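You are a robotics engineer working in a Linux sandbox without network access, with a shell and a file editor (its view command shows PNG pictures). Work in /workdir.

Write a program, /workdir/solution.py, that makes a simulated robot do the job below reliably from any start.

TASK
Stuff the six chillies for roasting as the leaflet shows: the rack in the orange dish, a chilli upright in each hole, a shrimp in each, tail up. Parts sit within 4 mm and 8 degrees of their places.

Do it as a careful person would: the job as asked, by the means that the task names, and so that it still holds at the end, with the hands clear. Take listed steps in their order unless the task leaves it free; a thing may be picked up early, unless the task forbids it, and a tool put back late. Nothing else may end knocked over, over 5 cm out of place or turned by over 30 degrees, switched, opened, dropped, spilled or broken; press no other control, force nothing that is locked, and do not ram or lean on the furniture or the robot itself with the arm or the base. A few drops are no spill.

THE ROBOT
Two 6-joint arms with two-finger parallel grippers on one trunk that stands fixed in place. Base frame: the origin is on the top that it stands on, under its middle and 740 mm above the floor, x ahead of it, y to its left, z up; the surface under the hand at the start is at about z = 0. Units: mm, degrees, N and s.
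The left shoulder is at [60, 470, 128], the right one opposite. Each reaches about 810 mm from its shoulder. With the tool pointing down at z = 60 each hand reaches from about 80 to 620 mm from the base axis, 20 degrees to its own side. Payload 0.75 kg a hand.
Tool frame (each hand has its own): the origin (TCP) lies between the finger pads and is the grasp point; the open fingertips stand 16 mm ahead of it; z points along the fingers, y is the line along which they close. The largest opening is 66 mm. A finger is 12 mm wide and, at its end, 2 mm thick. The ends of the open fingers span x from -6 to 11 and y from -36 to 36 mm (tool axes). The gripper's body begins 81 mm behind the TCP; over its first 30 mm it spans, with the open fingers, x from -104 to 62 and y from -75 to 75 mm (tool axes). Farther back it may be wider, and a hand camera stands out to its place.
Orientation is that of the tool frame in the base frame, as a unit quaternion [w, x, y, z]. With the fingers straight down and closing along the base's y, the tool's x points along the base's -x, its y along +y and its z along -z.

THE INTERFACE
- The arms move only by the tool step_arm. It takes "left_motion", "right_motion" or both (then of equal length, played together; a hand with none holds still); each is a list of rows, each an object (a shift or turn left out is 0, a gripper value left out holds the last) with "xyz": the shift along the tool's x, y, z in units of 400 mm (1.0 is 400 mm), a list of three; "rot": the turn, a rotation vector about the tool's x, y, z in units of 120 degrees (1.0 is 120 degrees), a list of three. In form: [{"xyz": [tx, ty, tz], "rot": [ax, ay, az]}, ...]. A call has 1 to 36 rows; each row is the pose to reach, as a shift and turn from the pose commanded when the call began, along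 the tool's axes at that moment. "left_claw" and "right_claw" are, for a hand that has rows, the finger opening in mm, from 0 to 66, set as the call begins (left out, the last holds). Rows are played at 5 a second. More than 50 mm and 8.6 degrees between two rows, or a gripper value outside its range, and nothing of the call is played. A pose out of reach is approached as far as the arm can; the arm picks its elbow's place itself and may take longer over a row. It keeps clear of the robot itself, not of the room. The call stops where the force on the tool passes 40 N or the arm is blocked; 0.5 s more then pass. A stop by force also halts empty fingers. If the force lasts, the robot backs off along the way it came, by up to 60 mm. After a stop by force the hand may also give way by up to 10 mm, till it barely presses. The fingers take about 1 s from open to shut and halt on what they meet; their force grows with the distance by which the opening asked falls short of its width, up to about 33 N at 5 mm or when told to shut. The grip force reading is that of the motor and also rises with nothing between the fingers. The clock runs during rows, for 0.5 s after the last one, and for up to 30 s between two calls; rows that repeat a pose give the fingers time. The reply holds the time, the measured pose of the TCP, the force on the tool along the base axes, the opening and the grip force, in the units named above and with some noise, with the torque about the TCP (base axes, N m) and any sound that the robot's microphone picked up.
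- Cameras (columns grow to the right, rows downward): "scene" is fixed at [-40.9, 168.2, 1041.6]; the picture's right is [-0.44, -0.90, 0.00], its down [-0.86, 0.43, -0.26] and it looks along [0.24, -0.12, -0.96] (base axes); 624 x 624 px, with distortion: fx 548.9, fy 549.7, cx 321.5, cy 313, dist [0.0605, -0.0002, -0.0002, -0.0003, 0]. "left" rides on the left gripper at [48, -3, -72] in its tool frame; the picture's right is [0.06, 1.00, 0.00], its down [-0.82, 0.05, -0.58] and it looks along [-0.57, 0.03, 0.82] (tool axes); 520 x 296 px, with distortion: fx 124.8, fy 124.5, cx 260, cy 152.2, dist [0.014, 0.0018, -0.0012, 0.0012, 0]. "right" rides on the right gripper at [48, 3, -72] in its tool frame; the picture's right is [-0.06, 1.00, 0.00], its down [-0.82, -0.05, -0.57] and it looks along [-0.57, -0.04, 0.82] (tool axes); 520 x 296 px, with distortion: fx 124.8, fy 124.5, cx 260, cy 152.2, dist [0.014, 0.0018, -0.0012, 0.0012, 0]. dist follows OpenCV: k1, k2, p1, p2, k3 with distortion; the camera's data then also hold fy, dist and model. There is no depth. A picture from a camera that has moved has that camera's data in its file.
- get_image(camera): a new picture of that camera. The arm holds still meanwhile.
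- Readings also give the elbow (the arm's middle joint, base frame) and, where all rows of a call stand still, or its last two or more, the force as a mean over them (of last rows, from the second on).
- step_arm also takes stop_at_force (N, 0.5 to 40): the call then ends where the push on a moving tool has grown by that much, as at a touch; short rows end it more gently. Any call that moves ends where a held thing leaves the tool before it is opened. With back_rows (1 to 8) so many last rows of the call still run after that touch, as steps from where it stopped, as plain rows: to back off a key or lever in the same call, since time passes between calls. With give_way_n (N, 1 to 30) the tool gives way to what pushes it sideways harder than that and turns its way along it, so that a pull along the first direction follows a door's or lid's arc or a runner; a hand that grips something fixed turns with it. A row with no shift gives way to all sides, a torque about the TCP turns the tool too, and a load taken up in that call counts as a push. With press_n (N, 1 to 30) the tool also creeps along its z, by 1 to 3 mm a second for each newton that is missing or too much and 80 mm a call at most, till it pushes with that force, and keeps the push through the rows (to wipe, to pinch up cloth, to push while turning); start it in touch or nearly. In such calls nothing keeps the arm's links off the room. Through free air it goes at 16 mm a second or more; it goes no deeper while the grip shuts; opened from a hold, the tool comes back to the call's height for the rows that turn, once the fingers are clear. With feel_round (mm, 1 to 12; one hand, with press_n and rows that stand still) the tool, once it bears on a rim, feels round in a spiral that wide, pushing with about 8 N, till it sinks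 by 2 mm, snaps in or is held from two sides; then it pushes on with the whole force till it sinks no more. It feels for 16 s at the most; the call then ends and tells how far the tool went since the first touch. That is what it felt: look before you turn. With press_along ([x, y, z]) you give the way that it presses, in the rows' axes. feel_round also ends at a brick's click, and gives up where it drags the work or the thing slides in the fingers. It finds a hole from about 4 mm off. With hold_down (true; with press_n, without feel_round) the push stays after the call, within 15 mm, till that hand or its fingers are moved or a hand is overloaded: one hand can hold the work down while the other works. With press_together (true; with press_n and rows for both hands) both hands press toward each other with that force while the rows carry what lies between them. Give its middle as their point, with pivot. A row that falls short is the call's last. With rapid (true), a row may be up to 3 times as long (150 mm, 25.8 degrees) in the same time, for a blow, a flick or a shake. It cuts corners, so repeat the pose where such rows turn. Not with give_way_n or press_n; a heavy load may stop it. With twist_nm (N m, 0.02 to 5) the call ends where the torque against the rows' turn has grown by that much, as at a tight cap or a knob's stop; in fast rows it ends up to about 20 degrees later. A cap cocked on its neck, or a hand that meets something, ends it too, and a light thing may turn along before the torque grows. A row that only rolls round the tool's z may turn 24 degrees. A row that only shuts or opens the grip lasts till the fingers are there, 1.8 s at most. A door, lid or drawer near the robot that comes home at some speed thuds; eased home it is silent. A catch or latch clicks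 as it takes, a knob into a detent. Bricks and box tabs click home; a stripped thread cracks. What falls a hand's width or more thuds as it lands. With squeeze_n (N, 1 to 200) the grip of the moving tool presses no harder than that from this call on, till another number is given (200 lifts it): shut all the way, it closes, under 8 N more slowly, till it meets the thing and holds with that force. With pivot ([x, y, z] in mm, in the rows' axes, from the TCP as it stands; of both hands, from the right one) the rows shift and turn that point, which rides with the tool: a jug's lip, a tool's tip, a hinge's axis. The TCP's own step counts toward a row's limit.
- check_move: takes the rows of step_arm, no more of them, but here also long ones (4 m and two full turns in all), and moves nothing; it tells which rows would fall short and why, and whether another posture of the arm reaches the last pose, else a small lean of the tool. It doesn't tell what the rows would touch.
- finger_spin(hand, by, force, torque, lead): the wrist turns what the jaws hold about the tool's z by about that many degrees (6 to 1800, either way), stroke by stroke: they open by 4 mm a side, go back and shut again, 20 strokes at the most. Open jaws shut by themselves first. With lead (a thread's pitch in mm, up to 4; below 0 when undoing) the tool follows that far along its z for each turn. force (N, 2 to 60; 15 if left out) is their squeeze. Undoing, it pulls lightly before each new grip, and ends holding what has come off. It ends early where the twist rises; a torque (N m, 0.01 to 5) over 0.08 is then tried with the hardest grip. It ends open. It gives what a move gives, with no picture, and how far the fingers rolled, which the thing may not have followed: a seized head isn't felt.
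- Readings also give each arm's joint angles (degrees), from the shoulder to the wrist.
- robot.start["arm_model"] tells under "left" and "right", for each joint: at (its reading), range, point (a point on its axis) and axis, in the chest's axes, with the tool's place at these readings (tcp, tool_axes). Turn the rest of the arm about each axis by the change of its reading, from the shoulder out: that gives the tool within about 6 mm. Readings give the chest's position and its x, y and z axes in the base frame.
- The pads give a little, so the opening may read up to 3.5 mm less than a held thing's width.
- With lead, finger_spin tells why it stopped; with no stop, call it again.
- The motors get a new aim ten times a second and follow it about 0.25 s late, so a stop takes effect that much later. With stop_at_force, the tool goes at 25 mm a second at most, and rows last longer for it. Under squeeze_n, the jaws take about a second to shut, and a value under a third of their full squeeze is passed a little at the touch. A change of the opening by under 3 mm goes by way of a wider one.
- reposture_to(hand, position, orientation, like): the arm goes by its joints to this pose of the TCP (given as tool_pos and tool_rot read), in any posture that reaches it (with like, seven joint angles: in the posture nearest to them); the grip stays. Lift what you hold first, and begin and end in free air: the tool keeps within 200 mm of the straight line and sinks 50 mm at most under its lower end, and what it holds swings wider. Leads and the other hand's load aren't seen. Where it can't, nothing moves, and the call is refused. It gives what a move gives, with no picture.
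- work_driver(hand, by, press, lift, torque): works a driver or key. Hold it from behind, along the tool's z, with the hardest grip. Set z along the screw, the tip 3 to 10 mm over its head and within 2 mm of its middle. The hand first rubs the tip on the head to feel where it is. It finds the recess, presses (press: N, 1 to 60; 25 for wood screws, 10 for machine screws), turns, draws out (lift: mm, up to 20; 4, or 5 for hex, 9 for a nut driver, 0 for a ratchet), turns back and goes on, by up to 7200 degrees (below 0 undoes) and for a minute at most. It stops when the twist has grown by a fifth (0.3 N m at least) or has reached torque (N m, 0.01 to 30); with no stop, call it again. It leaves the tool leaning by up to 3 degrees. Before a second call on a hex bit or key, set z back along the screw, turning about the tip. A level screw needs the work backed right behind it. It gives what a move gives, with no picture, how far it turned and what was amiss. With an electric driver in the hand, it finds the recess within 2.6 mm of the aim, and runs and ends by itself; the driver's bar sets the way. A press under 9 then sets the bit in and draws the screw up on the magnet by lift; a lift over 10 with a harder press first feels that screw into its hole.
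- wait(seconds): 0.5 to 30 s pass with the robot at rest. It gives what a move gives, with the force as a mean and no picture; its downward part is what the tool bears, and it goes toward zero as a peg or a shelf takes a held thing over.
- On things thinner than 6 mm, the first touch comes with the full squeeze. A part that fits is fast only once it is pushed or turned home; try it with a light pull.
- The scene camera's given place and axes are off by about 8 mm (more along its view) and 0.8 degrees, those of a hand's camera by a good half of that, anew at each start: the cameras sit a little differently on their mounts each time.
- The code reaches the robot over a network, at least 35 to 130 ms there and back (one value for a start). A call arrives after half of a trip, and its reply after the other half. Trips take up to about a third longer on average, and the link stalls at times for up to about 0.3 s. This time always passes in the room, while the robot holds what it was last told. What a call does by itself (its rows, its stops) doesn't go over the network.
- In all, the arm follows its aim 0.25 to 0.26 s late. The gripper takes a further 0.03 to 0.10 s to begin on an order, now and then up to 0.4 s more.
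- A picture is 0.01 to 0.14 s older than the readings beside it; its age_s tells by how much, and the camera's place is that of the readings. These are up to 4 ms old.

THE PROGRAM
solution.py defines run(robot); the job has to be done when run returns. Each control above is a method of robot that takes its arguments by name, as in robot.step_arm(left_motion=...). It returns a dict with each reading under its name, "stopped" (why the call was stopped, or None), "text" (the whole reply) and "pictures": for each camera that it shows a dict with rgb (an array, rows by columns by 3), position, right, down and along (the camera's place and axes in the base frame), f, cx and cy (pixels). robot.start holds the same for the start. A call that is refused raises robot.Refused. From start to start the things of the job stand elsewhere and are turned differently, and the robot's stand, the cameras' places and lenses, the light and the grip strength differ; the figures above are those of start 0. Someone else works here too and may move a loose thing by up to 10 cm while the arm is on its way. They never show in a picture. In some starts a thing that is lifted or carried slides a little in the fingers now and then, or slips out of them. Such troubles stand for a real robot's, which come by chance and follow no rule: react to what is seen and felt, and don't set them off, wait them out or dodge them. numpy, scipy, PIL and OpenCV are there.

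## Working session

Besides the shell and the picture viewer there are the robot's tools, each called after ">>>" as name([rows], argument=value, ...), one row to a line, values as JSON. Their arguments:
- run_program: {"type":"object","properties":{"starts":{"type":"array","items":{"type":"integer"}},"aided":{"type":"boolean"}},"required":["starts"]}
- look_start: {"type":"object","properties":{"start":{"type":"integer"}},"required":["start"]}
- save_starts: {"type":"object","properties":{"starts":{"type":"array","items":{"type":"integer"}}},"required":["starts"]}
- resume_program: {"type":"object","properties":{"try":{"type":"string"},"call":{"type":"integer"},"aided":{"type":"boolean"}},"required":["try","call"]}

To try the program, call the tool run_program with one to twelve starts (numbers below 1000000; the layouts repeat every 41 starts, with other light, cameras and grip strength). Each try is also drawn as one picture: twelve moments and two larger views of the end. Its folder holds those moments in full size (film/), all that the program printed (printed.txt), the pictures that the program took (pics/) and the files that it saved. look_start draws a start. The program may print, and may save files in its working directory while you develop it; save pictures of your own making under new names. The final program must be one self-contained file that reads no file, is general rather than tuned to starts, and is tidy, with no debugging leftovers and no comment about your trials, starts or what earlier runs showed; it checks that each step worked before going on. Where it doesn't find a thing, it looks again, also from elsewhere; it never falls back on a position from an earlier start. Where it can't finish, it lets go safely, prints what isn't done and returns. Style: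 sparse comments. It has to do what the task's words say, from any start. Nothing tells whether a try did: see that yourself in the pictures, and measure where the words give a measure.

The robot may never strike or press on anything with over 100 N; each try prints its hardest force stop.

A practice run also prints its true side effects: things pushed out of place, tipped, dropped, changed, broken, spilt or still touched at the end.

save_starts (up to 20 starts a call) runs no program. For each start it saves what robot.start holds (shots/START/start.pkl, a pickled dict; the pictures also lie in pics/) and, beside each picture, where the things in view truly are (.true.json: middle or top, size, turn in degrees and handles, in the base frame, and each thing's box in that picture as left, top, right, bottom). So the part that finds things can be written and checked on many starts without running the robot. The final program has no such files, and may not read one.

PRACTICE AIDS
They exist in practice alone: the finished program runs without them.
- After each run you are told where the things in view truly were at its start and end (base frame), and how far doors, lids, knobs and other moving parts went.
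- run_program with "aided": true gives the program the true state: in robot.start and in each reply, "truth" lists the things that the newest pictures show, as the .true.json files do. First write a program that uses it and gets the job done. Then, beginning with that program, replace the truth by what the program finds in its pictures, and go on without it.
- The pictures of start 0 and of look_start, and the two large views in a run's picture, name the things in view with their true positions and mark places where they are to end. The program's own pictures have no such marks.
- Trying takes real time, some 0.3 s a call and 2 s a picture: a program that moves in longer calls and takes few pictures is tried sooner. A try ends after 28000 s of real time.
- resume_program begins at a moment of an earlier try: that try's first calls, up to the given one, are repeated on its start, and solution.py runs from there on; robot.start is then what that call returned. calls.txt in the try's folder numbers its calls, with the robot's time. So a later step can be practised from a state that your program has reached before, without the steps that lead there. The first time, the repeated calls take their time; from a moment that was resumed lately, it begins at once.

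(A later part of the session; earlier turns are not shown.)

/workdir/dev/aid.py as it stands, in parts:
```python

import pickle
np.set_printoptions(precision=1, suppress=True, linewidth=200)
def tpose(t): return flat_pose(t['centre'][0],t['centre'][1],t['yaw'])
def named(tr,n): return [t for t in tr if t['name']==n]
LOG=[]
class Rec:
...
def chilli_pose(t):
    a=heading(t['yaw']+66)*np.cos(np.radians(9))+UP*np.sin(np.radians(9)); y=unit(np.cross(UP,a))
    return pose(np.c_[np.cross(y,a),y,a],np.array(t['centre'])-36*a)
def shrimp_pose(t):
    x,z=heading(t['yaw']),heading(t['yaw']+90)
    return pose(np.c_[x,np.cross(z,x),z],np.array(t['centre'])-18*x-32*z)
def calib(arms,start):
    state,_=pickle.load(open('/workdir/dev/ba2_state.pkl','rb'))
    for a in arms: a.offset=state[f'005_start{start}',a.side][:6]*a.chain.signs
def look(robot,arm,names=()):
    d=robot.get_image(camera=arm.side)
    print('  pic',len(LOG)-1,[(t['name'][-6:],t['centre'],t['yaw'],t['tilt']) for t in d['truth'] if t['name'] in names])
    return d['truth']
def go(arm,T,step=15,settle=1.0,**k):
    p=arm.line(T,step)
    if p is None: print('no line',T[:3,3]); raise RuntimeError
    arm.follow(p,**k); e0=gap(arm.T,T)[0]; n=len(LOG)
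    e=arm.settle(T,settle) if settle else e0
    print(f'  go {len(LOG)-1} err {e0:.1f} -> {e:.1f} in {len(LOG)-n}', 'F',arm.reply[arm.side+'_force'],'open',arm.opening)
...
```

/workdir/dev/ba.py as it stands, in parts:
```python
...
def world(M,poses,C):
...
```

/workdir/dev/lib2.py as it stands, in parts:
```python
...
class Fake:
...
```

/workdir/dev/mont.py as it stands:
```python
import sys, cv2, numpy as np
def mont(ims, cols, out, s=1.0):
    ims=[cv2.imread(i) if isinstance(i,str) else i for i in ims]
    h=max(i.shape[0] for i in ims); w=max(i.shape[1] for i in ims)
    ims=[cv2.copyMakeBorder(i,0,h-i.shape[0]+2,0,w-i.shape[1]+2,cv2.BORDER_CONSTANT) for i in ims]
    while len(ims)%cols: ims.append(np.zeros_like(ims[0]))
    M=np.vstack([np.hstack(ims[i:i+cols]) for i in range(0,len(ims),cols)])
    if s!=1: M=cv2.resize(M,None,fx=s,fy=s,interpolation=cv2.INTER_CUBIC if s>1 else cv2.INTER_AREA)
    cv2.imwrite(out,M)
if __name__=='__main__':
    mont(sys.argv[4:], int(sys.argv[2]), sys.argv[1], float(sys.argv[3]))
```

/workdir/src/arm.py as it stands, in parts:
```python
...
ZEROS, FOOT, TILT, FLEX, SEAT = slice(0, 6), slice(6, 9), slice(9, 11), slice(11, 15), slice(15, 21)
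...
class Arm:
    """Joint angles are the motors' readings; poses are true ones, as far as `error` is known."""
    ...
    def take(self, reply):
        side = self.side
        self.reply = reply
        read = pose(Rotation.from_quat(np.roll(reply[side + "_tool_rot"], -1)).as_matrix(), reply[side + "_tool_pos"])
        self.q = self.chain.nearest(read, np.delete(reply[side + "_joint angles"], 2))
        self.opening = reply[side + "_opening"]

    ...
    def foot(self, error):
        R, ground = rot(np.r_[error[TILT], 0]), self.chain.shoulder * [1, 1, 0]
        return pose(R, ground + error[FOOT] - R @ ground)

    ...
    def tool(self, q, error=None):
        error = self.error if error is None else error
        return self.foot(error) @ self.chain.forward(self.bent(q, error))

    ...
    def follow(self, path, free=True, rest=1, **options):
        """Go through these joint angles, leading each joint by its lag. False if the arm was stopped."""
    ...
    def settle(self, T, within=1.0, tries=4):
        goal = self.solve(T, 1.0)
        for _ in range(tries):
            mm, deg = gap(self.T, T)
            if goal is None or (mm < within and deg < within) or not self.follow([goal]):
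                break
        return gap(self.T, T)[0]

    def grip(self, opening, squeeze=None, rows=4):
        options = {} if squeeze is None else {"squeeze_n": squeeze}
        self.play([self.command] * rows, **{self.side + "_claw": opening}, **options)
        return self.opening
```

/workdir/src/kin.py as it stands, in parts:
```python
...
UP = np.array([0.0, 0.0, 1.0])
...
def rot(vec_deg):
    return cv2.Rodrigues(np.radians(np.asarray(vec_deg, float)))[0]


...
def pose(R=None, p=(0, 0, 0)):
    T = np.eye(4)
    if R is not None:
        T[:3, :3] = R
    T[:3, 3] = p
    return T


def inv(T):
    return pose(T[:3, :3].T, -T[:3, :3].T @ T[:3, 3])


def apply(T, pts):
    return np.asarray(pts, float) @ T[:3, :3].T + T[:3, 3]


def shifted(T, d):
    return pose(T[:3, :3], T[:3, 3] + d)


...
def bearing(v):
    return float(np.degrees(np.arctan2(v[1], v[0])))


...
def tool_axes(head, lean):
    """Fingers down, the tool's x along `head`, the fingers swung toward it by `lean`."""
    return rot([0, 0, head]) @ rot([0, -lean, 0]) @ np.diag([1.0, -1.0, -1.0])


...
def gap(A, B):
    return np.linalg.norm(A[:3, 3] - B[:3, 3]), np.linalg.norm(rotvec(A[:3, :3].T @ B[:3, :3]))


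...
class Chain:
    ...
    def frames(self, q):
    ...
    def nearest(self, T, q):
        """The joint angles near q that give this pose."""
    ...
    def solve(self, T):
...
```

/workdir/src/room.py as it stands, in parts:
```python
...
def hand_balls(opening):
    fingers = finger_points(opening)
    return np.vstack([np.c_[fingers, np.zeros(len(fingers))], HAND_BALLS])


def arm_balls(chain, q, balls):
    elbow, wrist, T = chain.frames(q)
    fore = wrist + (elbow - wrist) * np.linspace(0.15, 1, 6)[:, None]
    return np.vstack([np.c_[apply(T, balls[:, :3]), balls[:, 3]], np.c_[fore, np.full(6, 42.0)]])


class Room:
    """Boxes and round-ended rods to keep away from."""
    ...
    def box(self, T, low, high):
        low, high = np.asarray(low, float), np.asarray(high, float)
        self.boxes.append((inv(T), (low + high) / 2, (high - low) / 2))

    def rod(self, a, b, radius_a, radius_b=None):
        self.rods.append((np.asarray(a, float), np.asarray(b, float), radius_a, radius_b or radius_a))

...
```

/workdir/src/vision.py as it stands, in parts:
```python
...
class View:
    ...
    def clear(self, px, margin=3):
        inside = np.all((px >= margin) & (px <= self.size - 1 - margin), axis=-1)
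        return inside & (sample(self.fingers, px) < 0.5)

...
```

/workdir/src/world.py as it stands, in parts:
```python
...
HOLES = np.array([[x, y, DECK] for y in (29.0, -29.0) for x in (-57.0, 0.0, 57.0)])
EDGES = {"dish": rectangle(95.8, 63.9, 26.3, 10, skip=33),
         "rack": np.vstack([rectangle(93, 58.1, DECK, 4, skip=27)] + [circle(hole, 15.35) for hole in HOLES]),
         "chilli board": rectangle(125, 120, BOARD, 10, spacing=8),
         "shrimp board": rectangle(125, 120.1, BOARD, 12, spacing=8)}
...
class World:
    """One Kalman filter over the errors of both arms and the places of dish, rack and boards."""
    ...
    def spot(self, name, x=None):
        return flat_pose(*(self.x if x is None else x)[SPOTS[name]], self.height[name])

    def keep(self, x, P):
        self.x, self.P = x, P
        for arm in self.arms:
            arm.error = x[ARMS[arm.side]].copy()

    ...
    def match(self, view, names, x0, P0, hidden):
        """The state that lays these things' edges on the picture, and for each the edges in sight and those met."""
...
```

```bash
cd /workdir && cat > src/plan.py <<'EOF'


# ---------------------------------------------------------------- planning

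def pad(depth):
    """The middle of the finger pads, this far from their tips, in the tool's frame."""
    return np.array([4.4 - 0.085 * depth, 0, 16 - depth])


def tool_at(axes, point, depth):
    return pose(axes, point - axes @ pad(depth))


def clearance(arm, room, q, balls):
    return room.clearance(arm_balls(arm, q, balls))


def route_clearance(arm, room, route, balls):
    spheres = []
    for a, b in zip(route, route[1:]):
        n = int(np.ceil(np.abs(b - a) @ [9, 9, 8, 4, 4, 2] / 25))
        spheres += [arm_balls(arm, a + (b - a) * (i + 0.5) / n, balls) for i in range(n)]
    return room.clearance(np.vstack(spheres)) if spheres else np.inf


def find_route(arm, room, goal, balls):
    """Joint angles to pass on the way to `goal`; None if no way is clear."""
    start = arm.q
    need = min(15.0, clearance(arm, room, start, balls) - 2, clearance(arm, room, goal, balls) - 2)

    def raised(q, by):
        higher = arm.solve(shifted(arm.tool(q), by * UP), 2.0)
        return q if higher is None else higher

    routes = [[start, goal]]
    for by in (30, 70, 120):
        a, b = raised(start, by), raised(goal, by)
        routes += [[start, raised((start + goal) / 2, by), goal], [start, a, b, goal], [start, a, raised((a + b) / 2, by), b, goal]]
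    rng = np.random.default_rng(0)
    for _ in range(40):
        a, b = raised(start, rng.uniform(0, 90)), raised(goal, rng.uniform(0, 90))
        via = (a + b) / 2 + rng.normal([0, -15, 0, 0, 10, 0], [15, 12, 15, 20, 15, 20])
        routes.append([start, a, np.clip(via, [-170, -95, 25, -170, 20, -170], [170, 60, 150, 170, 120, 170]), b, goal])
    for route in routes:
        if route_clearance(arm, room, route, balls) >= need:
            return route[1:]
    return None


def strain(q):
    """Zero in easy postures, growing toward a straight wrist, a straight elbow and the joints' ends."""
    near = [35 - q[4], q[4] - 108, 45 - q[2], abs(q[3]) - 120, abs(q[5]) - 150]
    return float((np.maximum(near, 0) ** 2).sum() / 60)
EOF
python3 - <<'EOF'
s=open('/workdir/src/room.py').read()
s=s.replace('''def arm_balls(chain, q, balls):
    elbow, wrist, T = chain.frames(q)
''','''def arm_balls(arm, q, balls):
    elbow, wrist, T = arm.chain.frames(q + arm.error[ZEROS])
    F = arm.foot(arm.error)
    T = F @ T
''')
open('/workdir/src/room.py','w').write(s)
s=open('/workdir/dev/aid.py').read()
a=s.index('def calib'); b=s.index('def look')
s=s[:a]+'''def calib(arms,start):
    x,P=pickle.load(open('/workdir/dev/cal.pkl','rb'))[f'005_start{start}']
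    W=World(arms); W.keep(x,P); W.known=set(EDGES); return W
'''+s[b:]
s=s.replace("import pickle","import pickle, time")
s+='''
def chilli_balls(T): return np.c_[apply(T,[[0,0,z] for z in(6,18,32,46,58)]),[6,10,13,15.5,19]]
def shrimp_balls(T): return np.c_[apply(T,[[0,0,6],[0,0,17],[0,0,28],[0,0,38],[4,0,49],[13,0,57],[25,0,60],[38,0,60]]),[7.5,8.5,8.5,8.5,8,6,6,9]]
def make_room(W,rack,chillies,shrimps,other):
    r=Room()
    for n in('chilli board','shrimp board'): r.box(W.spot(n),[-137 if n[0]=='s' else -125,-120,0],[137 if n[0]=='s' else 125,120,8])
    r.box(W.spot('dish'),[-114,-67,0],[114,67,26.5]); r.box(rack,[-93,-58,0],[93,58,42])
    for s in(-1,1): r.box(rack,[s*93-2,-22,0],[s*93+2,22,70])
    for T in chillies: r.rod(apply(T,[0,0,6]),apply(T,[0,0,60]),6,19)
    for T in shrimps: r.rod(apply(T,[0,0,6]),apply(T,[1,0,43]),8.5); r.rod(apply(T,[1,0,43]),apply(T,[18,0,60]),8,6); r.rod(apply(T,[18,0,60]),apply(T,[38,0,60]),6,9)
    r.box(pose(rot([0,20,0]),[480,0,0]),[0,-350,-50],[200,350,285]); r.rod([0,0,0],[0,0,1100],55)
    for y in(470,-470): r.box(pose(None,[60,y,0]),[-105,-105,0],[105,105,75])
    return r
def travel(arm,room,T,balls):
    q=arm.solve(T,2); rt=find_route(arm,room,q,balls)
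    if rt is None: print('no route'); raise RuntimeError
    arm.follow(rt); print('  travel',len(LOG)-1,len(rt),q,f'err {gap(arm.T,T)[0]:.1f}')
'''
open('/workdir/dev/aid.py','w').write(s)
EOF
cat > dev/e5.py <<'EOF'
START=38
def plan(arm,room,item,s,depth,target,opening,ballsof,lams,spins,fams=(1,-1),tilts=(0,)):
    out=[]
    tip=bearing(-item[:3,2])
    for fam in fams:
        for lam in lams:
            T=tool_at(tool_axes(tip if fam>0 else tip+180,fam*lam),apply(item,[0,0,s]),depth); q=arm.solve(T)
            if q is None: continue
            c1=clearance(arm,room,q,hand_balls(opening)[144:]); c0=clearance(arm,room,q,hand_balls(opening)[:144])
            if c1<4 or c0<1: continue
            G=inv(T)@item
            for psi in spins:
              for tl in tilts:
                P=target@pose(rot([0,0,psi]))@pose(rot([tl,0,0]))@inv(G); q2=arm.solve(P)
                if q2 is None or arm.solve(shifted(P,[0,0,60])) is None: continue
                c2=clearance(arm,room,q2,hand_balls(opening-8)[144:]); c3=clearance(arm,room,q2,hand_balls(opening-8)[:144])
                out.append((min(c1,14)+min(c2,14)+2*min(c3,4)-strain(q)-strain(q2)-abs(q2-q).max()/40-abs(tl)/2,fam,lam,psi,tl,np.array([c0,c1,c2,c3]),T,P,G))
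    out.sort(key=lambda o:-o[0]); print('  plan',len(out),[o[:6] for o in out[:1]]); return out[0]
def run(robot):
    robot=Rec(robot); L,R=Arm(robot,'left'),Arm(robot,'right'); W=calib((L,R),START)
    try:
        tr=robot.start['truth']; dish=W.spot('dish'); rack=W.spot('rack')
        chs=[chilli_pose(t) for t in named(tr,'hollow chilli')]; shs=[shrimp_pose(t) for t in named(tr,'whole shrimp')]
        room=make_room(W,rack,chs,shs,R)
        travel(R,room,pose(tool_axes(180,0),[300,-470,220]),hand_balls(66))
        def over(T,z,lean=0):
            return tool_at(tool_axes(bearing(T[:3,0])+180,lean),T[:3,3]+[0,0,z],12)
        travel(L,room,over(rack,100,-10),hand_balls(66)); L.grip(48)
        rack=tpose(named(look(robot,L,['chilli rack']),'chilli rack')[0])
        go(L,over(rack,62,-10)); go(L,over(rack,42,-10),8)
        print('grip',L.grip(0,rows=7),L.reply['left_finger_force']); look(robot,L,['chilli rack'])
        go(L,over(rack,90,-10),10,0)
        go(L,over(dish,90,-10),30); go(L,over(dish,76,-10)); look(robot,L,['chilli rack','roasting dish'])
        go(L,over(dish,55,-10),6); look(robot,L,['chilli rack','roasting dish'])
        go(L,over(dish,43,-10),4,0,free=False); look(robot,L,['chilli rack','roasting dish'])
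        L.grip(42); go(L,over(dish,130,-10),15,0); t=named(look(robot,L,['chilli rack','roasting dish']),'chilli rack')[0]
        rack=shifted(tpose(t),[0,0,t['centre'][2]-35])
        holes=sorted(apply(rack,HOLES),key=lambda h:-(apply(inv(rack),h)[1]*np.sign(rack[0,1])*10+ -h[1]*.01))
        chs.sort(key=lambda T:T[1,3]); up=[]
        for k in range(6):
            item=chs.pop(0); room=make_room(W,rack,chs+up,shs,R); seat=pose(None,holes[k]-[0,0,42])
            sc,fam,lam,psi,tl,c,T,P,G=plan(L,room,item,60,7,seat,52,chilli_balls,(25,30,35,40),range(0,360,10),(1,) if k%2==0 else (-1,))
            L.grip(52,rows=1); travel(L,make_room(W,rack,chs+up+[item],shs,R),shifted(T,[0,0,45]),hand_balls(52)); L.settle(shifted(T,[0,0,45])); look(robot,L)
            go(L,T,10); look(robot,L); print('grip',L.grip(0,[200,200,15,15,8,8][k],rows=7),L.reply['left_finger_force']); look(robot,L)
            go(L,shifted(T,[0,0,50]),15,0); print('  want',apply(L.T@G,[0,0,36])); look(robot,L,['hollow chilli'])
            balls=np.vstack([hand_balls(30),chilli_balls(G)])
            travel(L,room,shifted(P,[0,0,55]),balls); L.settle(shifted(P,[0,0,55])); print('  want',apply(L.T@G,[0,0,36])); look(robot,L,['hollow chilli'])
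            go(L,shifted(P,[0,0,4]),10); look(robot,L,['hollow chilli'])
            L.grip(42,200); look(robot,L,['hollow chilli']); go(L,shifted(P,[0,0,50]),15,0); look(robot,L,['hollow chilli']); up.append(seat)
        travel(L,make_room(W,rack,up,shs,R),pose(tool_axes(180,0),[300,470,220]),hand_balls(42))
        robot.get_image(camera='scene')
    finally:
        dump()
EOF
cat > dev/build.sh <<'EOF'
#!/bin/bash
cd /workdir; cat src/kin.py src/arm.py src/room.py src/vision.py src/world.py src/plan.py dev/aid.py "$@" > solution.py; python3 -m py_compile solution.py
EOF
chmod +x dev/build.sh; dev/build.sh dev/e5.py
cat > dev/mock.py <<'EOF'
"""kinematic stand-in to catch coding slips before a real try"""
import pickle,sys,copy
exec(open('/workdir/solution.py').read())
class Mock:
    def __init__(s,run):
        L=pickle.load(open(f'/workdir/runs/{run}/log.pkl','rb')); s.start=L[0][-1]; s.d=copy.deepcopy(s.start); s.d['stopped']=None
        s.T={k:pose(Rotation.from_quat(np.roll(s.d[k+'_tool_rot'],-1)).as_matrix(),s.d[k+'_tool_pos']) for k in('left','right')}
    def step_arm(s,**k):
        for side in('left','right'):
            if side+'_motion' in k:
                r=k[side+'_motion'][-1]; s.T[side]=T=s.T[side]@pose(rot(np.array(r['rot'])*120),np.array(r['xyz'])*400)
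                s.d[side+'_tool_pos']=T[:3,3]; s.d[side+'_tool_rot']=np.roll(Rotation.from_matrix(T[:3,:3]).as_quat(),1); q=Chain(side).solve(T); s.d[side+'_joint angles']=np.insert(q,2,0)
                if side+'_claw' in k: s.d[side+'_opening']=k[side+'_claw']
        return dict(s.d)
    def get_image(s,camera): return dict(s.start)
dump=lambda:0
run(Mock(sys.argv[1]))
EOF
python3 dev/mock.py 005_start38 | grep -v pic | cut -c1-200 | grep -E "plan|travel|no |Err"
```

```text
  travel 1 1 [  4.2 -21.8 113.9  -7.2  89.1   2.1] err 2.6
  travel 2 1 [ 44.2  24.5  79.6   8.3  70.2 -50.2] err 5.3
  plan 18 [(np.float64(22.199157552888074), 1, 25, 260, 0, array([ 8.9,  5.9, 10.6, 10.1]))]
  travel 31 1 [ 35.4  12.6 107.3 -21.9  75.4 -51.4] err 3.1
  travel 42 4 [  32.4   28.4   86.8   64.6   59.9 -102. ] err 2.4
  plan 83 [(np.float64(34.138276124970965), -1, 40, 260, 0, array([ 7.8, 41.8, 20. , 10.5]))]
  travel 58 3 [ 45.1  12.6 113.  -24.5  87.8 147.2] err 1.6
  travel 68 4 [29.8 22.6 89.1 45.3 62.2 88.6] err 1.5
  plan 93 [(np.float64(33.94468915017897), 1, 35, 270, 0, array([ 8.5, 24.5, 33.8,  4.7]))]
  travel 79 2 [ 58.    0.3 128.4 -21.1  81.2 -30.6] err 1.5
  travel 89 3 [ 23.1  14.6 103.2  54.2  56.3 -97.7] err 2.8
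  plan 82 [(np.float64(33.39400936528281), -1, 40, 280, 0, array([ 7.9, 33.8, 15.4, 10.5]))]
  travel 103 3 [ 23.2  13.2 112.3 -34.7  80.  133.1] err 1.3
  travel 113 4 [ 44.7  13.6 102.9  42.1  36.6 115. ] err 3.4
  plan 93 [(np.float64(33.466428048629254), 1, 40, 280, 0, array([ 8.4, 30. , 16.4,  9.5]))]
  travel 130 2 [ 33.6  -2.5 134.9 -38.3  71.7 -46.2] err 0.9
  travel 138 4 [ 38.7   7.7 110.3  45.8  39.2 -73.1] err 1.4
  plan 98 [(np.float64(33.5245933953759), -1, 40, 260, 0, array([ 7.5, 22.6, 52.5,  3.8]))]
  travel 152 1 [ 36.1  -7.6 139.6 -28.3  80.1 145.8] err 0.6
  travel 160 3 [ 26.4   9.5 109.1  48.   59.8  80.4] err 1.5
  travel 170 1 [  0.1 -21.9 113.5  -0.1  89.6  -0.5] err 2.7
```

>>> run_program(starts=[38], aided=true)

```text
start 38: the program crashed; ended at 118 s after 94 calls; force stops 0; side effects: none; picture: runs/008_start38/film.png
truly, at the start (base frame, mm): roasting dish middle [202.0, 121.0, 13.0], turned -118.0 degrees; chilli rack middle [393.0, 110.0, 35.0], turned -91.0 degrees; hollow chilli middle [233.0, 482.0, 21.0], turned -149.0 degrees; whole shrimp middle [134.0, -180.0, 16.0], turned -154.0 degrees; hollow chilli middle [231.0, 366.0, 21.0], turned -163.0 degrees; whole shrimp middle [170.0, -291.0, 16.0], turned -168.0 degrees; hollow chilli middle [307.0, 481.0, 21.0], turned -166.0 degrees; whole shrimp middle [205.0, -158.0, 16.0], turned -171.0 degrees; hollow chilli middle [305.0, 365.0, 21.0], turned -152.0 degrees; whole shrimp middle [240.0, -268.0, 16.0], turned -157.0 degrees; hollow chilli middle [381.0, 479.0, 21.0], turned -150.0 degrees; whole shrimp middle [275.0, -135.0, 16.0], turned -155.0 degrees; hollow chilli middle [379.0, 363.0, 21.0], turned -161.0 degrees; whole shrimp middle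 [311.0, -245.0, 16.0], turned -166.0 degrees; chilli board middle [306.0, 423.0, 4.0], turned -91.0 degrees; shrimp board middle [223.0, -213.0, 4.0], turned -72.0 degrees
truly, at the end (base frame, mm): roasting dish middle [202.0, 121.0, 13.0], turned -118.0 degrees; chilli rack middle [200.0, 119.0, 39.0], turned -118.0 degrees; hollow chilli middle [233.0, 482.0, 21.0], turned -149.0 degrees; whole shrimp middle [134.0, -180.0, 16.0], turned -154.0 degrees; hollow chilli middle [231.0, 366.0, 21.0], turned -163.0 degrees; whole shrimp middle [170.0, -291.0, 16.0], turned -168.0 degrees; hollow chilli middle [307.0, 481.0, 21.0], turned -166.0 degrees; whole shrimp middle [205.0, -158.0, 16.0], turned -171.0 degrees; hollow chilli middle [227.0, 105.0, 40.0], turned -138.0 degrees; whole shrimp middle [240.0, -268.0, 16.0], turned -157.0 degrees; hollow chilli middle [381.0, 479.0, 21.0], turned -150.0 degrees; whole shrimp middle [275.0, -135.0, 16.0], turned -155.0 degrees; hollow chilli middle [200.0, 54.0, 40.0], turned -169.0 degrees; whole shrimp middle [311.0, -245.0, 16.0], turned -166.0 degrees; chilli leaflet middle [571.0, 123.0, 133.0], turned -91.0 degrees; chilli board middle [306.0, 423.0, 4.0], turned -91.0 degrees
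 -1.9] open 32.9
  want [305.4 364.7  72.6]
  pic 80 [('chilli', [233.0, 482.0, 21.0], -149.0, 81), ('chilli', [231.0, 366.0, 21.0], -163.0, 81), ('chilli', [307.0, 481.0, 21.0], -166.0, 81), ('chilli', [306.0, 365.0, 73.0], -151.0, 81), ('chilli', [381.0, 479.0, 21.0], -150.0, 81), ('chilli', [200.0, 54.0, 40.0], -169.0, 0)]
  travel 81 4 [ 45.6   4.  115.4  48.6  59.7  78.9] err 2.8
  want [225.2 105.2  94.9]
  pic 85 [('chilli', [233.0, 482.0, 21.0], -149.0, 81), ('chilli', [231.0, 366.0, 21.0], -163.0, 81), ('chilli', [307.0, 481.0, 21.0], -166.0, 81), ('chilli', [226.0, 106.0, 94.0], -138.0, 1), ('chilli', [381.0, 479.0, 21.0], -150.0, 81), ('chilli', [200.0, 54.0, 40.0], -169.0, 0)]
  go 89 err 1.5 -> 0.8 in 3 F [0.6, -1.5, -1.1] open 32.9
  pic 90 [('chilli', [233.0, 482.0, 21.0], -149.0, 81), ('chilli', [231.0, 366.0, 21.0], -163.0, 81), ('chilli', [307.0, 481.0, 21.0], -166.0, 81), ('chilli', [227.0, 106.0, 44.0], -138.0, 1), ('chilli', [381.0, 479.0, 21.0], -150.0, 81), ('chilli', [200.0, 54.0, 40.0], -169.0, 0)]
  pic 92 [('chilli', [233.0, 482.0, 21.0], -149.0, 81), ('chilli', [231.0, 366.0, 21.0], -163.0, 81), ('chilli', [307.0, 481.0, 21.0], -166.0, 81), ('chilli', [227.0, 105.0, 40.0], -138.0, 0), ('chilli', [381.0, 479.0, 21.0], -150.0, 81), ('chilli', [200.0, 54.0, 40.0], -169.0, 0)]
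  go 93 err 4.3 -> 4.3 in 0 F [0.1, -0.9, -0.7] open 42.1
  pic 94 [('chilli', [233.0, 482.0, 21.0], -149.0, 81), ('chilli', [231.0, 366.0, 21.0], -163.0, 81), ('chilli', [307.0, 481.0, 21.0], -166.0, 81), ('chilli', [227.0, 105.0, 40.0], -138.0, 0), ('chilli', [381.0, 479.0, 21.0], -150.0, 81), ('chilli', [200.0, 54.0, 40.0], -169.0, 0)]
  plan 0 []
Traceback (most recent call last):
  File "solution.py", line 881, in run
    sc,fam,lam,psi,tl,c,T,P,G=plan(L,room,item,60,7,seat,52,chilli_balls,(25,30,35,40),range(0,360,10),(1,) if k%2==0 else (-1,))
                              ~~~~^^^^^^^^^^^^^^^^^^^^^^^^^^^^^^^^^^^^^^^^^^^^^^^^^^^^^^^^^^^^^^^^^^^^^^^^^^^^^^^^^^^^^^^^^^^^^^^
  File "solution.py", line 857, in plan
    out.sort(key=lambda o:-o[0]); print('  plan',len(out),[o[:6] for o in out[:1]]); return out[0]
                                                                                            ~~~^^^
IndexError: list index out of range
```

```bash
cd /workdir && cat > dev/brief.py <<'EOF'
import sys,re,ast
seen=set()
for l in open(f'/workdir/runs/{sys.argv[1]}/printed.txt'):
    m=re.match(r'  pic (\d+) (\[.*\])',l)
    if m:
        out=[]
        for t in ast.literal_eval(m[2]):
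            k=(t[0],tuple(t[1]),t[2],t[3])
            if k not in seen and not(t[0]=='chilli' and t[1][2]==21) and not(t[0]=='shrimp' and t[1][2]==16): out.append(f'{t[0]} {[int(x) for x in t[1]]} yaw {t[2]:.0f} tilt {t[3]}')
            seen.add(k)
        if out: print('  pic',m[1],*out)
    else: print(l.rstrip()[:170])
EOF
python3 dev/brief.py 008_start38 | head -60; cd runs/008_start38/pics; ls *left.png | tr '\n' ' '; cd /workdir; python3 - <<'EOF'
import glob,sys
sys.path.insert(0,'dev')
from mont import mont
f=sorted(glob.glob('runs/008_start38/pics/*left.png'))
mont([f[i] for i in (7,9,11,12,13,15,16,18,20,21,22,23)],3,'v/a.png')
EOF
```

```text
  travel 1 1 [  4.2 -21.8 113.9  -7.2  89.1   2.1] err 1.4
  travel 2 1 [ 44.2  24.5  79.6   8.3  70.2 -50.2] err 1.4
  pic 4 i rack [393, 110, 35] yaw -91 tilt 0
  go 9 err 3.7 -> 2.6 in 4 F [0.2, -0.7, -1.9] open 48.1
  go 14 err 2.1 -> 1.1 in 4 F [-1.6, 0.7, -0.4] open 48.1
grip 28.3 23.2
  pic 16 i rack [392, 108, 35] yaw -91 tilt 0
  go 17 err 7.0 -> 7.0 in 0 F [1.4, -0.3, -4.4] open 28.6
  go 22 err 5.4 -> 2.0 in 4 F [0.3, 0.4, -2.1] open 28.6
  go 27 err 2.0 -> 0.4 in 4 F [-1.6, 2.2, -2.1] open 28.6
  pic 28 g dish [202, 121, 13] yaw -118 tilt 0 i rack [201, 119, 69] yaw -118 tilt 0
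  go 33 err 1.9 -> 0.1 in 4 F [1.3, -0.9, -4.6] open 28.5
  pic 34 i rack [201, 120, 49] yaw -118 tilt 0
  go 35 err 3.1 -> 3.1 in 0 F [-2.0, 5.9, 13.8] open 28.5
  pic 36 i rack [200, 119, 39] yaw -118 tilt 0
  go 38 err 3.4 -> 3.4 in 0 F [0.0, -0.1, -1.8] open 42.2
  plan 98 [(np.float64(34.07814331423421), 1, 40, 210, 0, array([ 8.8, 32.7, 36.6,  9.5]))]
  travel 41 2 [ 41.   19.5 103.3 -31.2  85.2 -43.6] err 3.0
  go 48 err 1.8 -> 0.9 in 1 F [1.3, -1.1, -2.1] open 52.3
grip 33.4 23.1
  go 52 err 1.1 -> 1.1 in 0 F [-0.2, -0.4, -1.8] open 33.4
  want [379.9 362.4  71.6]
  pic 53 chilli [380, 363, 72] yaw -161 tilt 81
  travel 54 3 [  53.4   19.1   92.5   42.2   79.1 -110.4] err 1.0
  want [198.1  55.2  94.7]
  pic 55 chilli [199, 55, 92] yaw -169 tilt 1
  go 59 err 1.7 -> 0.5 in 3 F [2.0, -2.4, -0.9] open 33.4
  pic 60 chilli [200, 54, 42] yaw -169 tilt 1
  pic 62 chilli [200, 54, 40] yaw -169 tilt 0
  go 63 err 1.8 -> 1.8 in 0 F [-0.1, -0.4, -0.8] open 42.2
  plan 104 [(np.float64(33.955217693390665), -1, 40, 240, 0, array([ 7.8, 41.8, 26.2, 10.1]))]
  travel 67 4 [ 45.1  12.6 113.  -24.5  87.8 147.2] err 1.8
  go 75 err 1.4 -> 1.1 in 4 F [-0.7, 0.9, -1.1] open 52.1
grip 32.9 22.8
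  go 79 err 1.7 -> 1.7 in 0 F [0.6, 0.6, -1.9] open 32.9
  want [305.4 364.7  72.6]
  pic 80 chilli [306, 365, 73] yaw -151 tilt 81
  travel 81 4 [ 45.6   4.  115.4  48.6  59.7  78.9] err 2.8
  want [225.2 105.2  94.9]
  pic 85 chilli [226, 106, 94] yaw -138 tilt 1
  go 89 err 1.5 -> 0.8 in 3 F [0.6, -1.5, -1.1] open 32.9
  pic 90 chilli [227, 106, 44] yaw -138 tilt 1
  pic 92 chilli [227, 105, 40] yaw -138 tilt 0
  go 93 err 4.3 -> 4.3 in 0 F [0.1, -0.9, -0.7] open 42.1
  plan 0 []
Traceback (most recent call last):
  File "solution.py", line 881, in run
    sc,fam,lam,psi,tl,c,T,P,G=plan(L,room,item,60,7,seat,52,chilli_balls,(25,30,35,40),range(0,360,10),(1,) if k%2==0 else (-1,))
                              ~~~~^^^^^^^^^^^^^^^^^^^^^^^^^^^^^^^^^^^^^^^^^^^^^^^^^^^^^^^^^^^^^^^^^^^^^^^^^^^^^^^^^^^^^^^^^^^^^^^
  File "solution.py", line 857, in plan
    out.sort(key=lambda o:-o[0]); print('  plan',len(out),[o[:6] for o in out[:1]]); return out[0]
                                                                                            ~~~^^^
IndexError: list index out of range
000_left.png 005_left.png 019_left.png 034_left.png 041_left.png 043_left.png 047_left.png 055_left.png 059_left.png 061_left.png 064_left.png 066_left.png 072_left.png 074_left.png 077_left.png 084_left.png 091_left.png 094_left.png 096_left.png 102_left.png 108_left.png 110_left.png 112_left.png Traceback (most recent call last):
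  File "<stdin>", line 5, in <module>
IndexError: list index out of range
```

View /workdir/v/a.png

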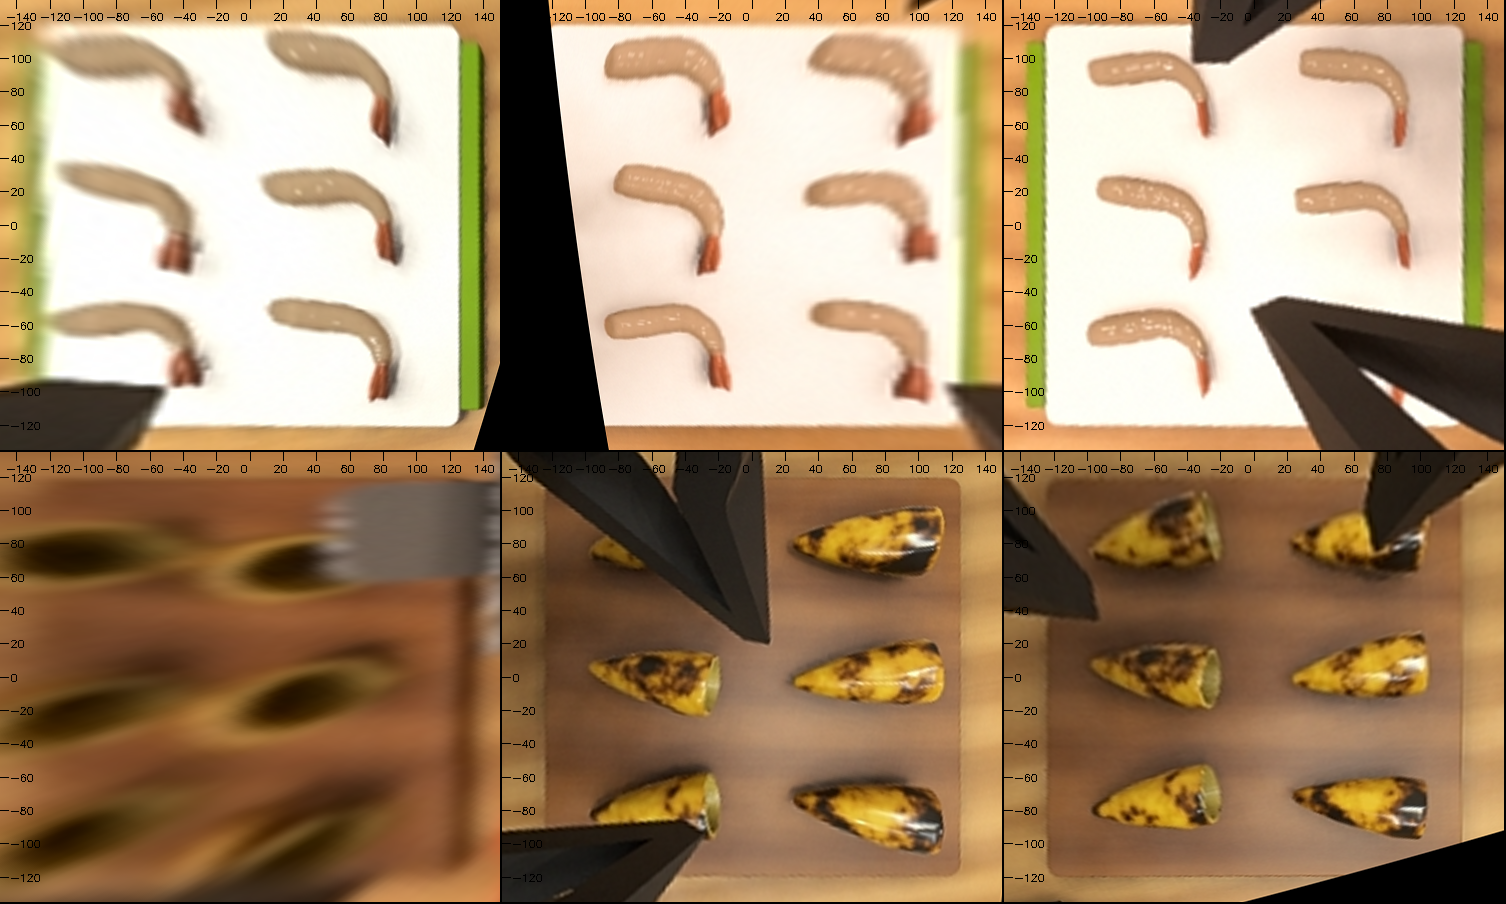

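```bash
cd /workdir; python3 - <<'EOF'
import glob,sys
sys.path.insert(0,'dev')
from mont import mont
f=sorted(glob.glob('runs/008_start38/pics/*left.png'))
mont([f[i] for i in (6,7,9,10,11,12,14,15,17,19,20,22)],3,'v/a.png')
EOF
cat > dev/t.py <<'EOF'
exec(open('/workdir/dev/lib2.py').read())
LOG=pickle.load(open('runs/008_start38/log.pkl','rb')); a=Arm(Fake(LOG[0][2]),'left'); cmd=a.command; lastc=a.chain.nearest(cmd,a.q)
for i,(n,k,d) in enumerate(LOG):
    if n=='step_arm' and 'left_motion' in k:
        r=k['left_motion'][-1]; cmd=cmd@pose(rot(np.array(r['rot'])*120),np.array(r['xyz'])*400); q0=a.q; a.take(d); c=a.chain.nearest(cmd,a.q)
        if 4<i<34 or 68<i<76: print(i,len(k['left_motion']),'dcmd',np.clip(c-lastc,-9,9),'dq',np.clip(a.q-q0,-9,9),'lag',c-a.q)
        lastc=c
EOF
python3 dev/t.py
```

```text
5 4 dcmd [-0.3   2.42  4.68  0.43 -6.2  -0.79] dq [-0.01  2.65  4.06  0.63 -6.41 -0.74] lag [-0.28 -0.47 -0.28  0.08 -0.04  0.03]
6 2 dcmd [-0.   -1.44 -0.89 -0.4   0.49  0.6 ] dq [-0.03  0.02 -0.06 -0.28 -0.02  0.57] lag [-0.25 -1.92 -1.12 -0.04  0.46  0.07]
7 2 dcmd [-0.    0.   -0.    0.31  0.   -0.46] dq [-0.03 -0.07  0.06  0.15 -0.07 -0.25] lag [-0.22 -1.85 -1.17  0.12  0.54 -0.14]
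8 2 dcmd [-0.    0.   -0.   -0.28  0.   -0.  ] dq [-0.1   0.11 -0.22 -0.02  0.35 -0.06] lag [-0.12 -1.96 -0.95 -0.14  0.19 -0.08]
9 2 dcmd [ 0.3   0.    0.    0.   -0.    0.33] dq [ 0.03 -0.14  0.16  0.01 -0.25  0.17] lag [ 0.15 -1.82 -1.11 -0.15  0.44  0.08]
10 4 dcmd [ 0.02  2.75  2.35  0.52 -3.42 -0.85] dq [ 0.29  0.89  1.97  0.26 -3.18 -0.66] lag [-0.11  0.04 -0.72  0.1   0.2  -0.11]
11 2 dcmd [-0.28  0.17 -0.78 -0.27  0.45  0.31] dq [ 0.05  0.38 -0.38 -0.06  0.32  0.34] lag [-0.44 -0.17 -1.12 -0.11  0.33 -0.14]
12 2 dcmd [ 0.   -0.   -0.04 -0.    0.03 -0.32] dq [-0.07  0.03 -0.04  0.01  0.03 -0.07] lag [-0.37 -0.19 -1.12 -0.12  0.33 -0.4 ]
13 2 dcmd [ 0. -0.  0. -0. -0.  0.] dq [0. 0. 0. 0. 0. 0.] lag [-0.37 -0.19 -1.12 -0.12  0.33 -0.4 ]
14 2 dcmd [-0. -0.  0. -0. -0.  0.] dq [-0.06  0.06 -0.11  0.    0.05 -0.05] lag [-0.31 -0.26 -1.01 -0.12  0.28 -0.34]
15 7 dcmd [-0.  0. -0.  0.  0. -0.] dq [-0.12  0.06 -0.09  0.01  0.17 -0.27] lag [-0.19 -0.32 -0.92 -0.13  0.1  -0.07]
17 6 dcmd [-0.06 -4.85 -4.36 -0.58  7.52  1.46] dq [-0.09 -2.98 -3.69 -0.67  7.27  1.39] lag [-0.15 -2.18 -1.59 -0.03  0.35  0.01]
18 8 dcmd [ 9.   -9.    9.    2.09 -8.63 -9.  ] dq [ 9.   -9.    9.    2.3  -7.47 -9.  ] lag [ 0.72 -2.26  0.6  -0.25 -0.8   0.74]
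19 2 dcmd [ 0.34 -0.3   0.36 -0.33 -0.32  0.38] dq [ 0.42 -0.59  0.63 -0.28 -0.45  0.51] lag [ 0.64 -1.97  0.33 -0.29 -0.66  0.61]
20 2 dcmd [ 0.11 -0.04  0.19 -0.05 -0.11  0.14] dq [ 0.28 -0.15  0.45  0.01 -0.34  0.22] lag [ 0.47 -1.86  0.07 -0.35 -0.43  0.53]
21 2 dcmd [-0.   -0.    0.03 -0.   -0.    0.06] dq [ 0.04 -0.12  0.15  0.   -0.04  0.03] lag [ 0.43 -1.74 -0.05 -0.35 -0.39  0.56]
22 2 dcmd [-0.    1.62  0.   -0.   -0.    0.  ] dq [ 0.24  0.25  0.13 -0.25 -0.19  0.31] lag [ 0.19 -0.37 -0.18 -0.1  -0.2   0.24]
23 2 dcmd [-0.35  1.16  1.33  0.51 -2.49 -0.71] dq [ 0.1   1.16  1.46  0.   -2.71 -0.31] lag [-0.26 -0.37 -0.31  0.41  0.03 -0.16]
24 2 dcmd [ 0.   -0.   -0.99  0.    0.59 -0.13] dq [-0.06  0.04 -0.07  0.13  0.27 -0.1 ] lag [-0.2  -0.4  -1.23  0.27  0.35 -0.18]
25 2 dcmd [-0.   -1.56  0.    0.1   0.04 -0.08] dq [-0.05 -0.02 -0.34  0.25  0.38 -0.38] lag [-0.14 -1.94 -0.89  0.13  0.01  0.12]
26 2 dcmd [-0.    0.    0.96  0.   -0.56  0.26] dq [-0.14 -0.18  0.32  0.42 -0.25  0.03] lag [-0.01 -1.76 -0.25 -0.29 -0.29  0.34]
27 2 dcmd [-0.04  1.57 -0.93 -0.3  -0.    0.  ] dq [-0.05  0.09 -0.13 -0.39 -0.17 -0.12] lag [ 0.   -0.28 -1.05 -0.2  -0.13  0.46]
29 5 dcmd [ 0.04  2.03  2.73  0.71 -3.77 -1.08] dq [-0.01  1.79  2.27  0.66 -3.86 -1.15] lag [ 0.05 -0.05 -0.59 -0.16 -0.04  0.53]
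30 2 dcmd [-0.    0.1  -0.96 -0.22  0.51  0.36] dq [-0.09  0.3  -0.51 -0.33  0.4   0.56] lag [ 0.14 -0.26 -1.04 -0.05  0.06  0.33]
31 2 dcmd [ 0.32 -0.    0.    0.21 -0.49 -0.  ] dq [ 0.31  0.11 -0.11 -0.02 -0.17  0.31] lag [ 0.15 -0.37 -0.94  0.19 -0.26  0.02]
32 2 dcmd [-0.38 -1.61  0.86  0.   -0.   -0.27] dq [-0.47 -0.16  0.25  0.49  0.03 -1.01] lag [ 0.24 -1.82 -0.32 -0.3  -0.28  0.76]
33 2 dcmd [ 0.36 -0.   -0.83 -0.22 -0.    0.28] dq [ 0.27  0.   -0.12 -0.32 -0.06  0.45] lag [ 0.33 -1.82 -1.04 -0.21 -0.23  0.58]
69 2 dcmd [ 0.   -1.44  0.    0.25 -0.    0.  ] dq [-0.11 -0.25 -0.05  0.12  0.13  0.01] lag [-0.05 -1.68  0.07 -0.19  0.25  0.13]
71 6 dcmd [ 0.29  6.93  2.35 -0.58 -7.51  3.51] dq [ 0.07  5.62  2.63 -0.33 -7.51  3.44] lag [ 0.17 -0.37 -0.22 -0.44  0.26  0.2 ]
72 2 dcmd [ 0.   -0.   -0.75 -0.    0.46 -0.17] dq [ 0.08  0.02  0.03 -0.25  0.05  0.03] lag [ 0.1  -0.39 -0.99 -0.19  0.66 -0.  ]
73 2 dcmd [-0.22 -0.   -0.    0.25 -0.   -0.  ] dq [ 0.02  0.   -0.   -0.04 -0.02 -0.13] lag [-0.15 -0.4  -0.98  0.1   0.67  0.12]
74 2 dcmd [ 0. -0. -0. -0.  0. -0.] dq [-0.02  0.01 -0.04  0.03  0.    0.04] lag [-0.13 -0.41 -0.95  0.07  0.67  0.08]
75 2 dcmd [ 0.   -0.   -0.   -0.    0.   -0.01] dq [ 0.01  0.01 -0.02  0.01  0.01  0.  ] lag [-0.14 -0.42 -0.93  0.06  0.66  0.07]
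```

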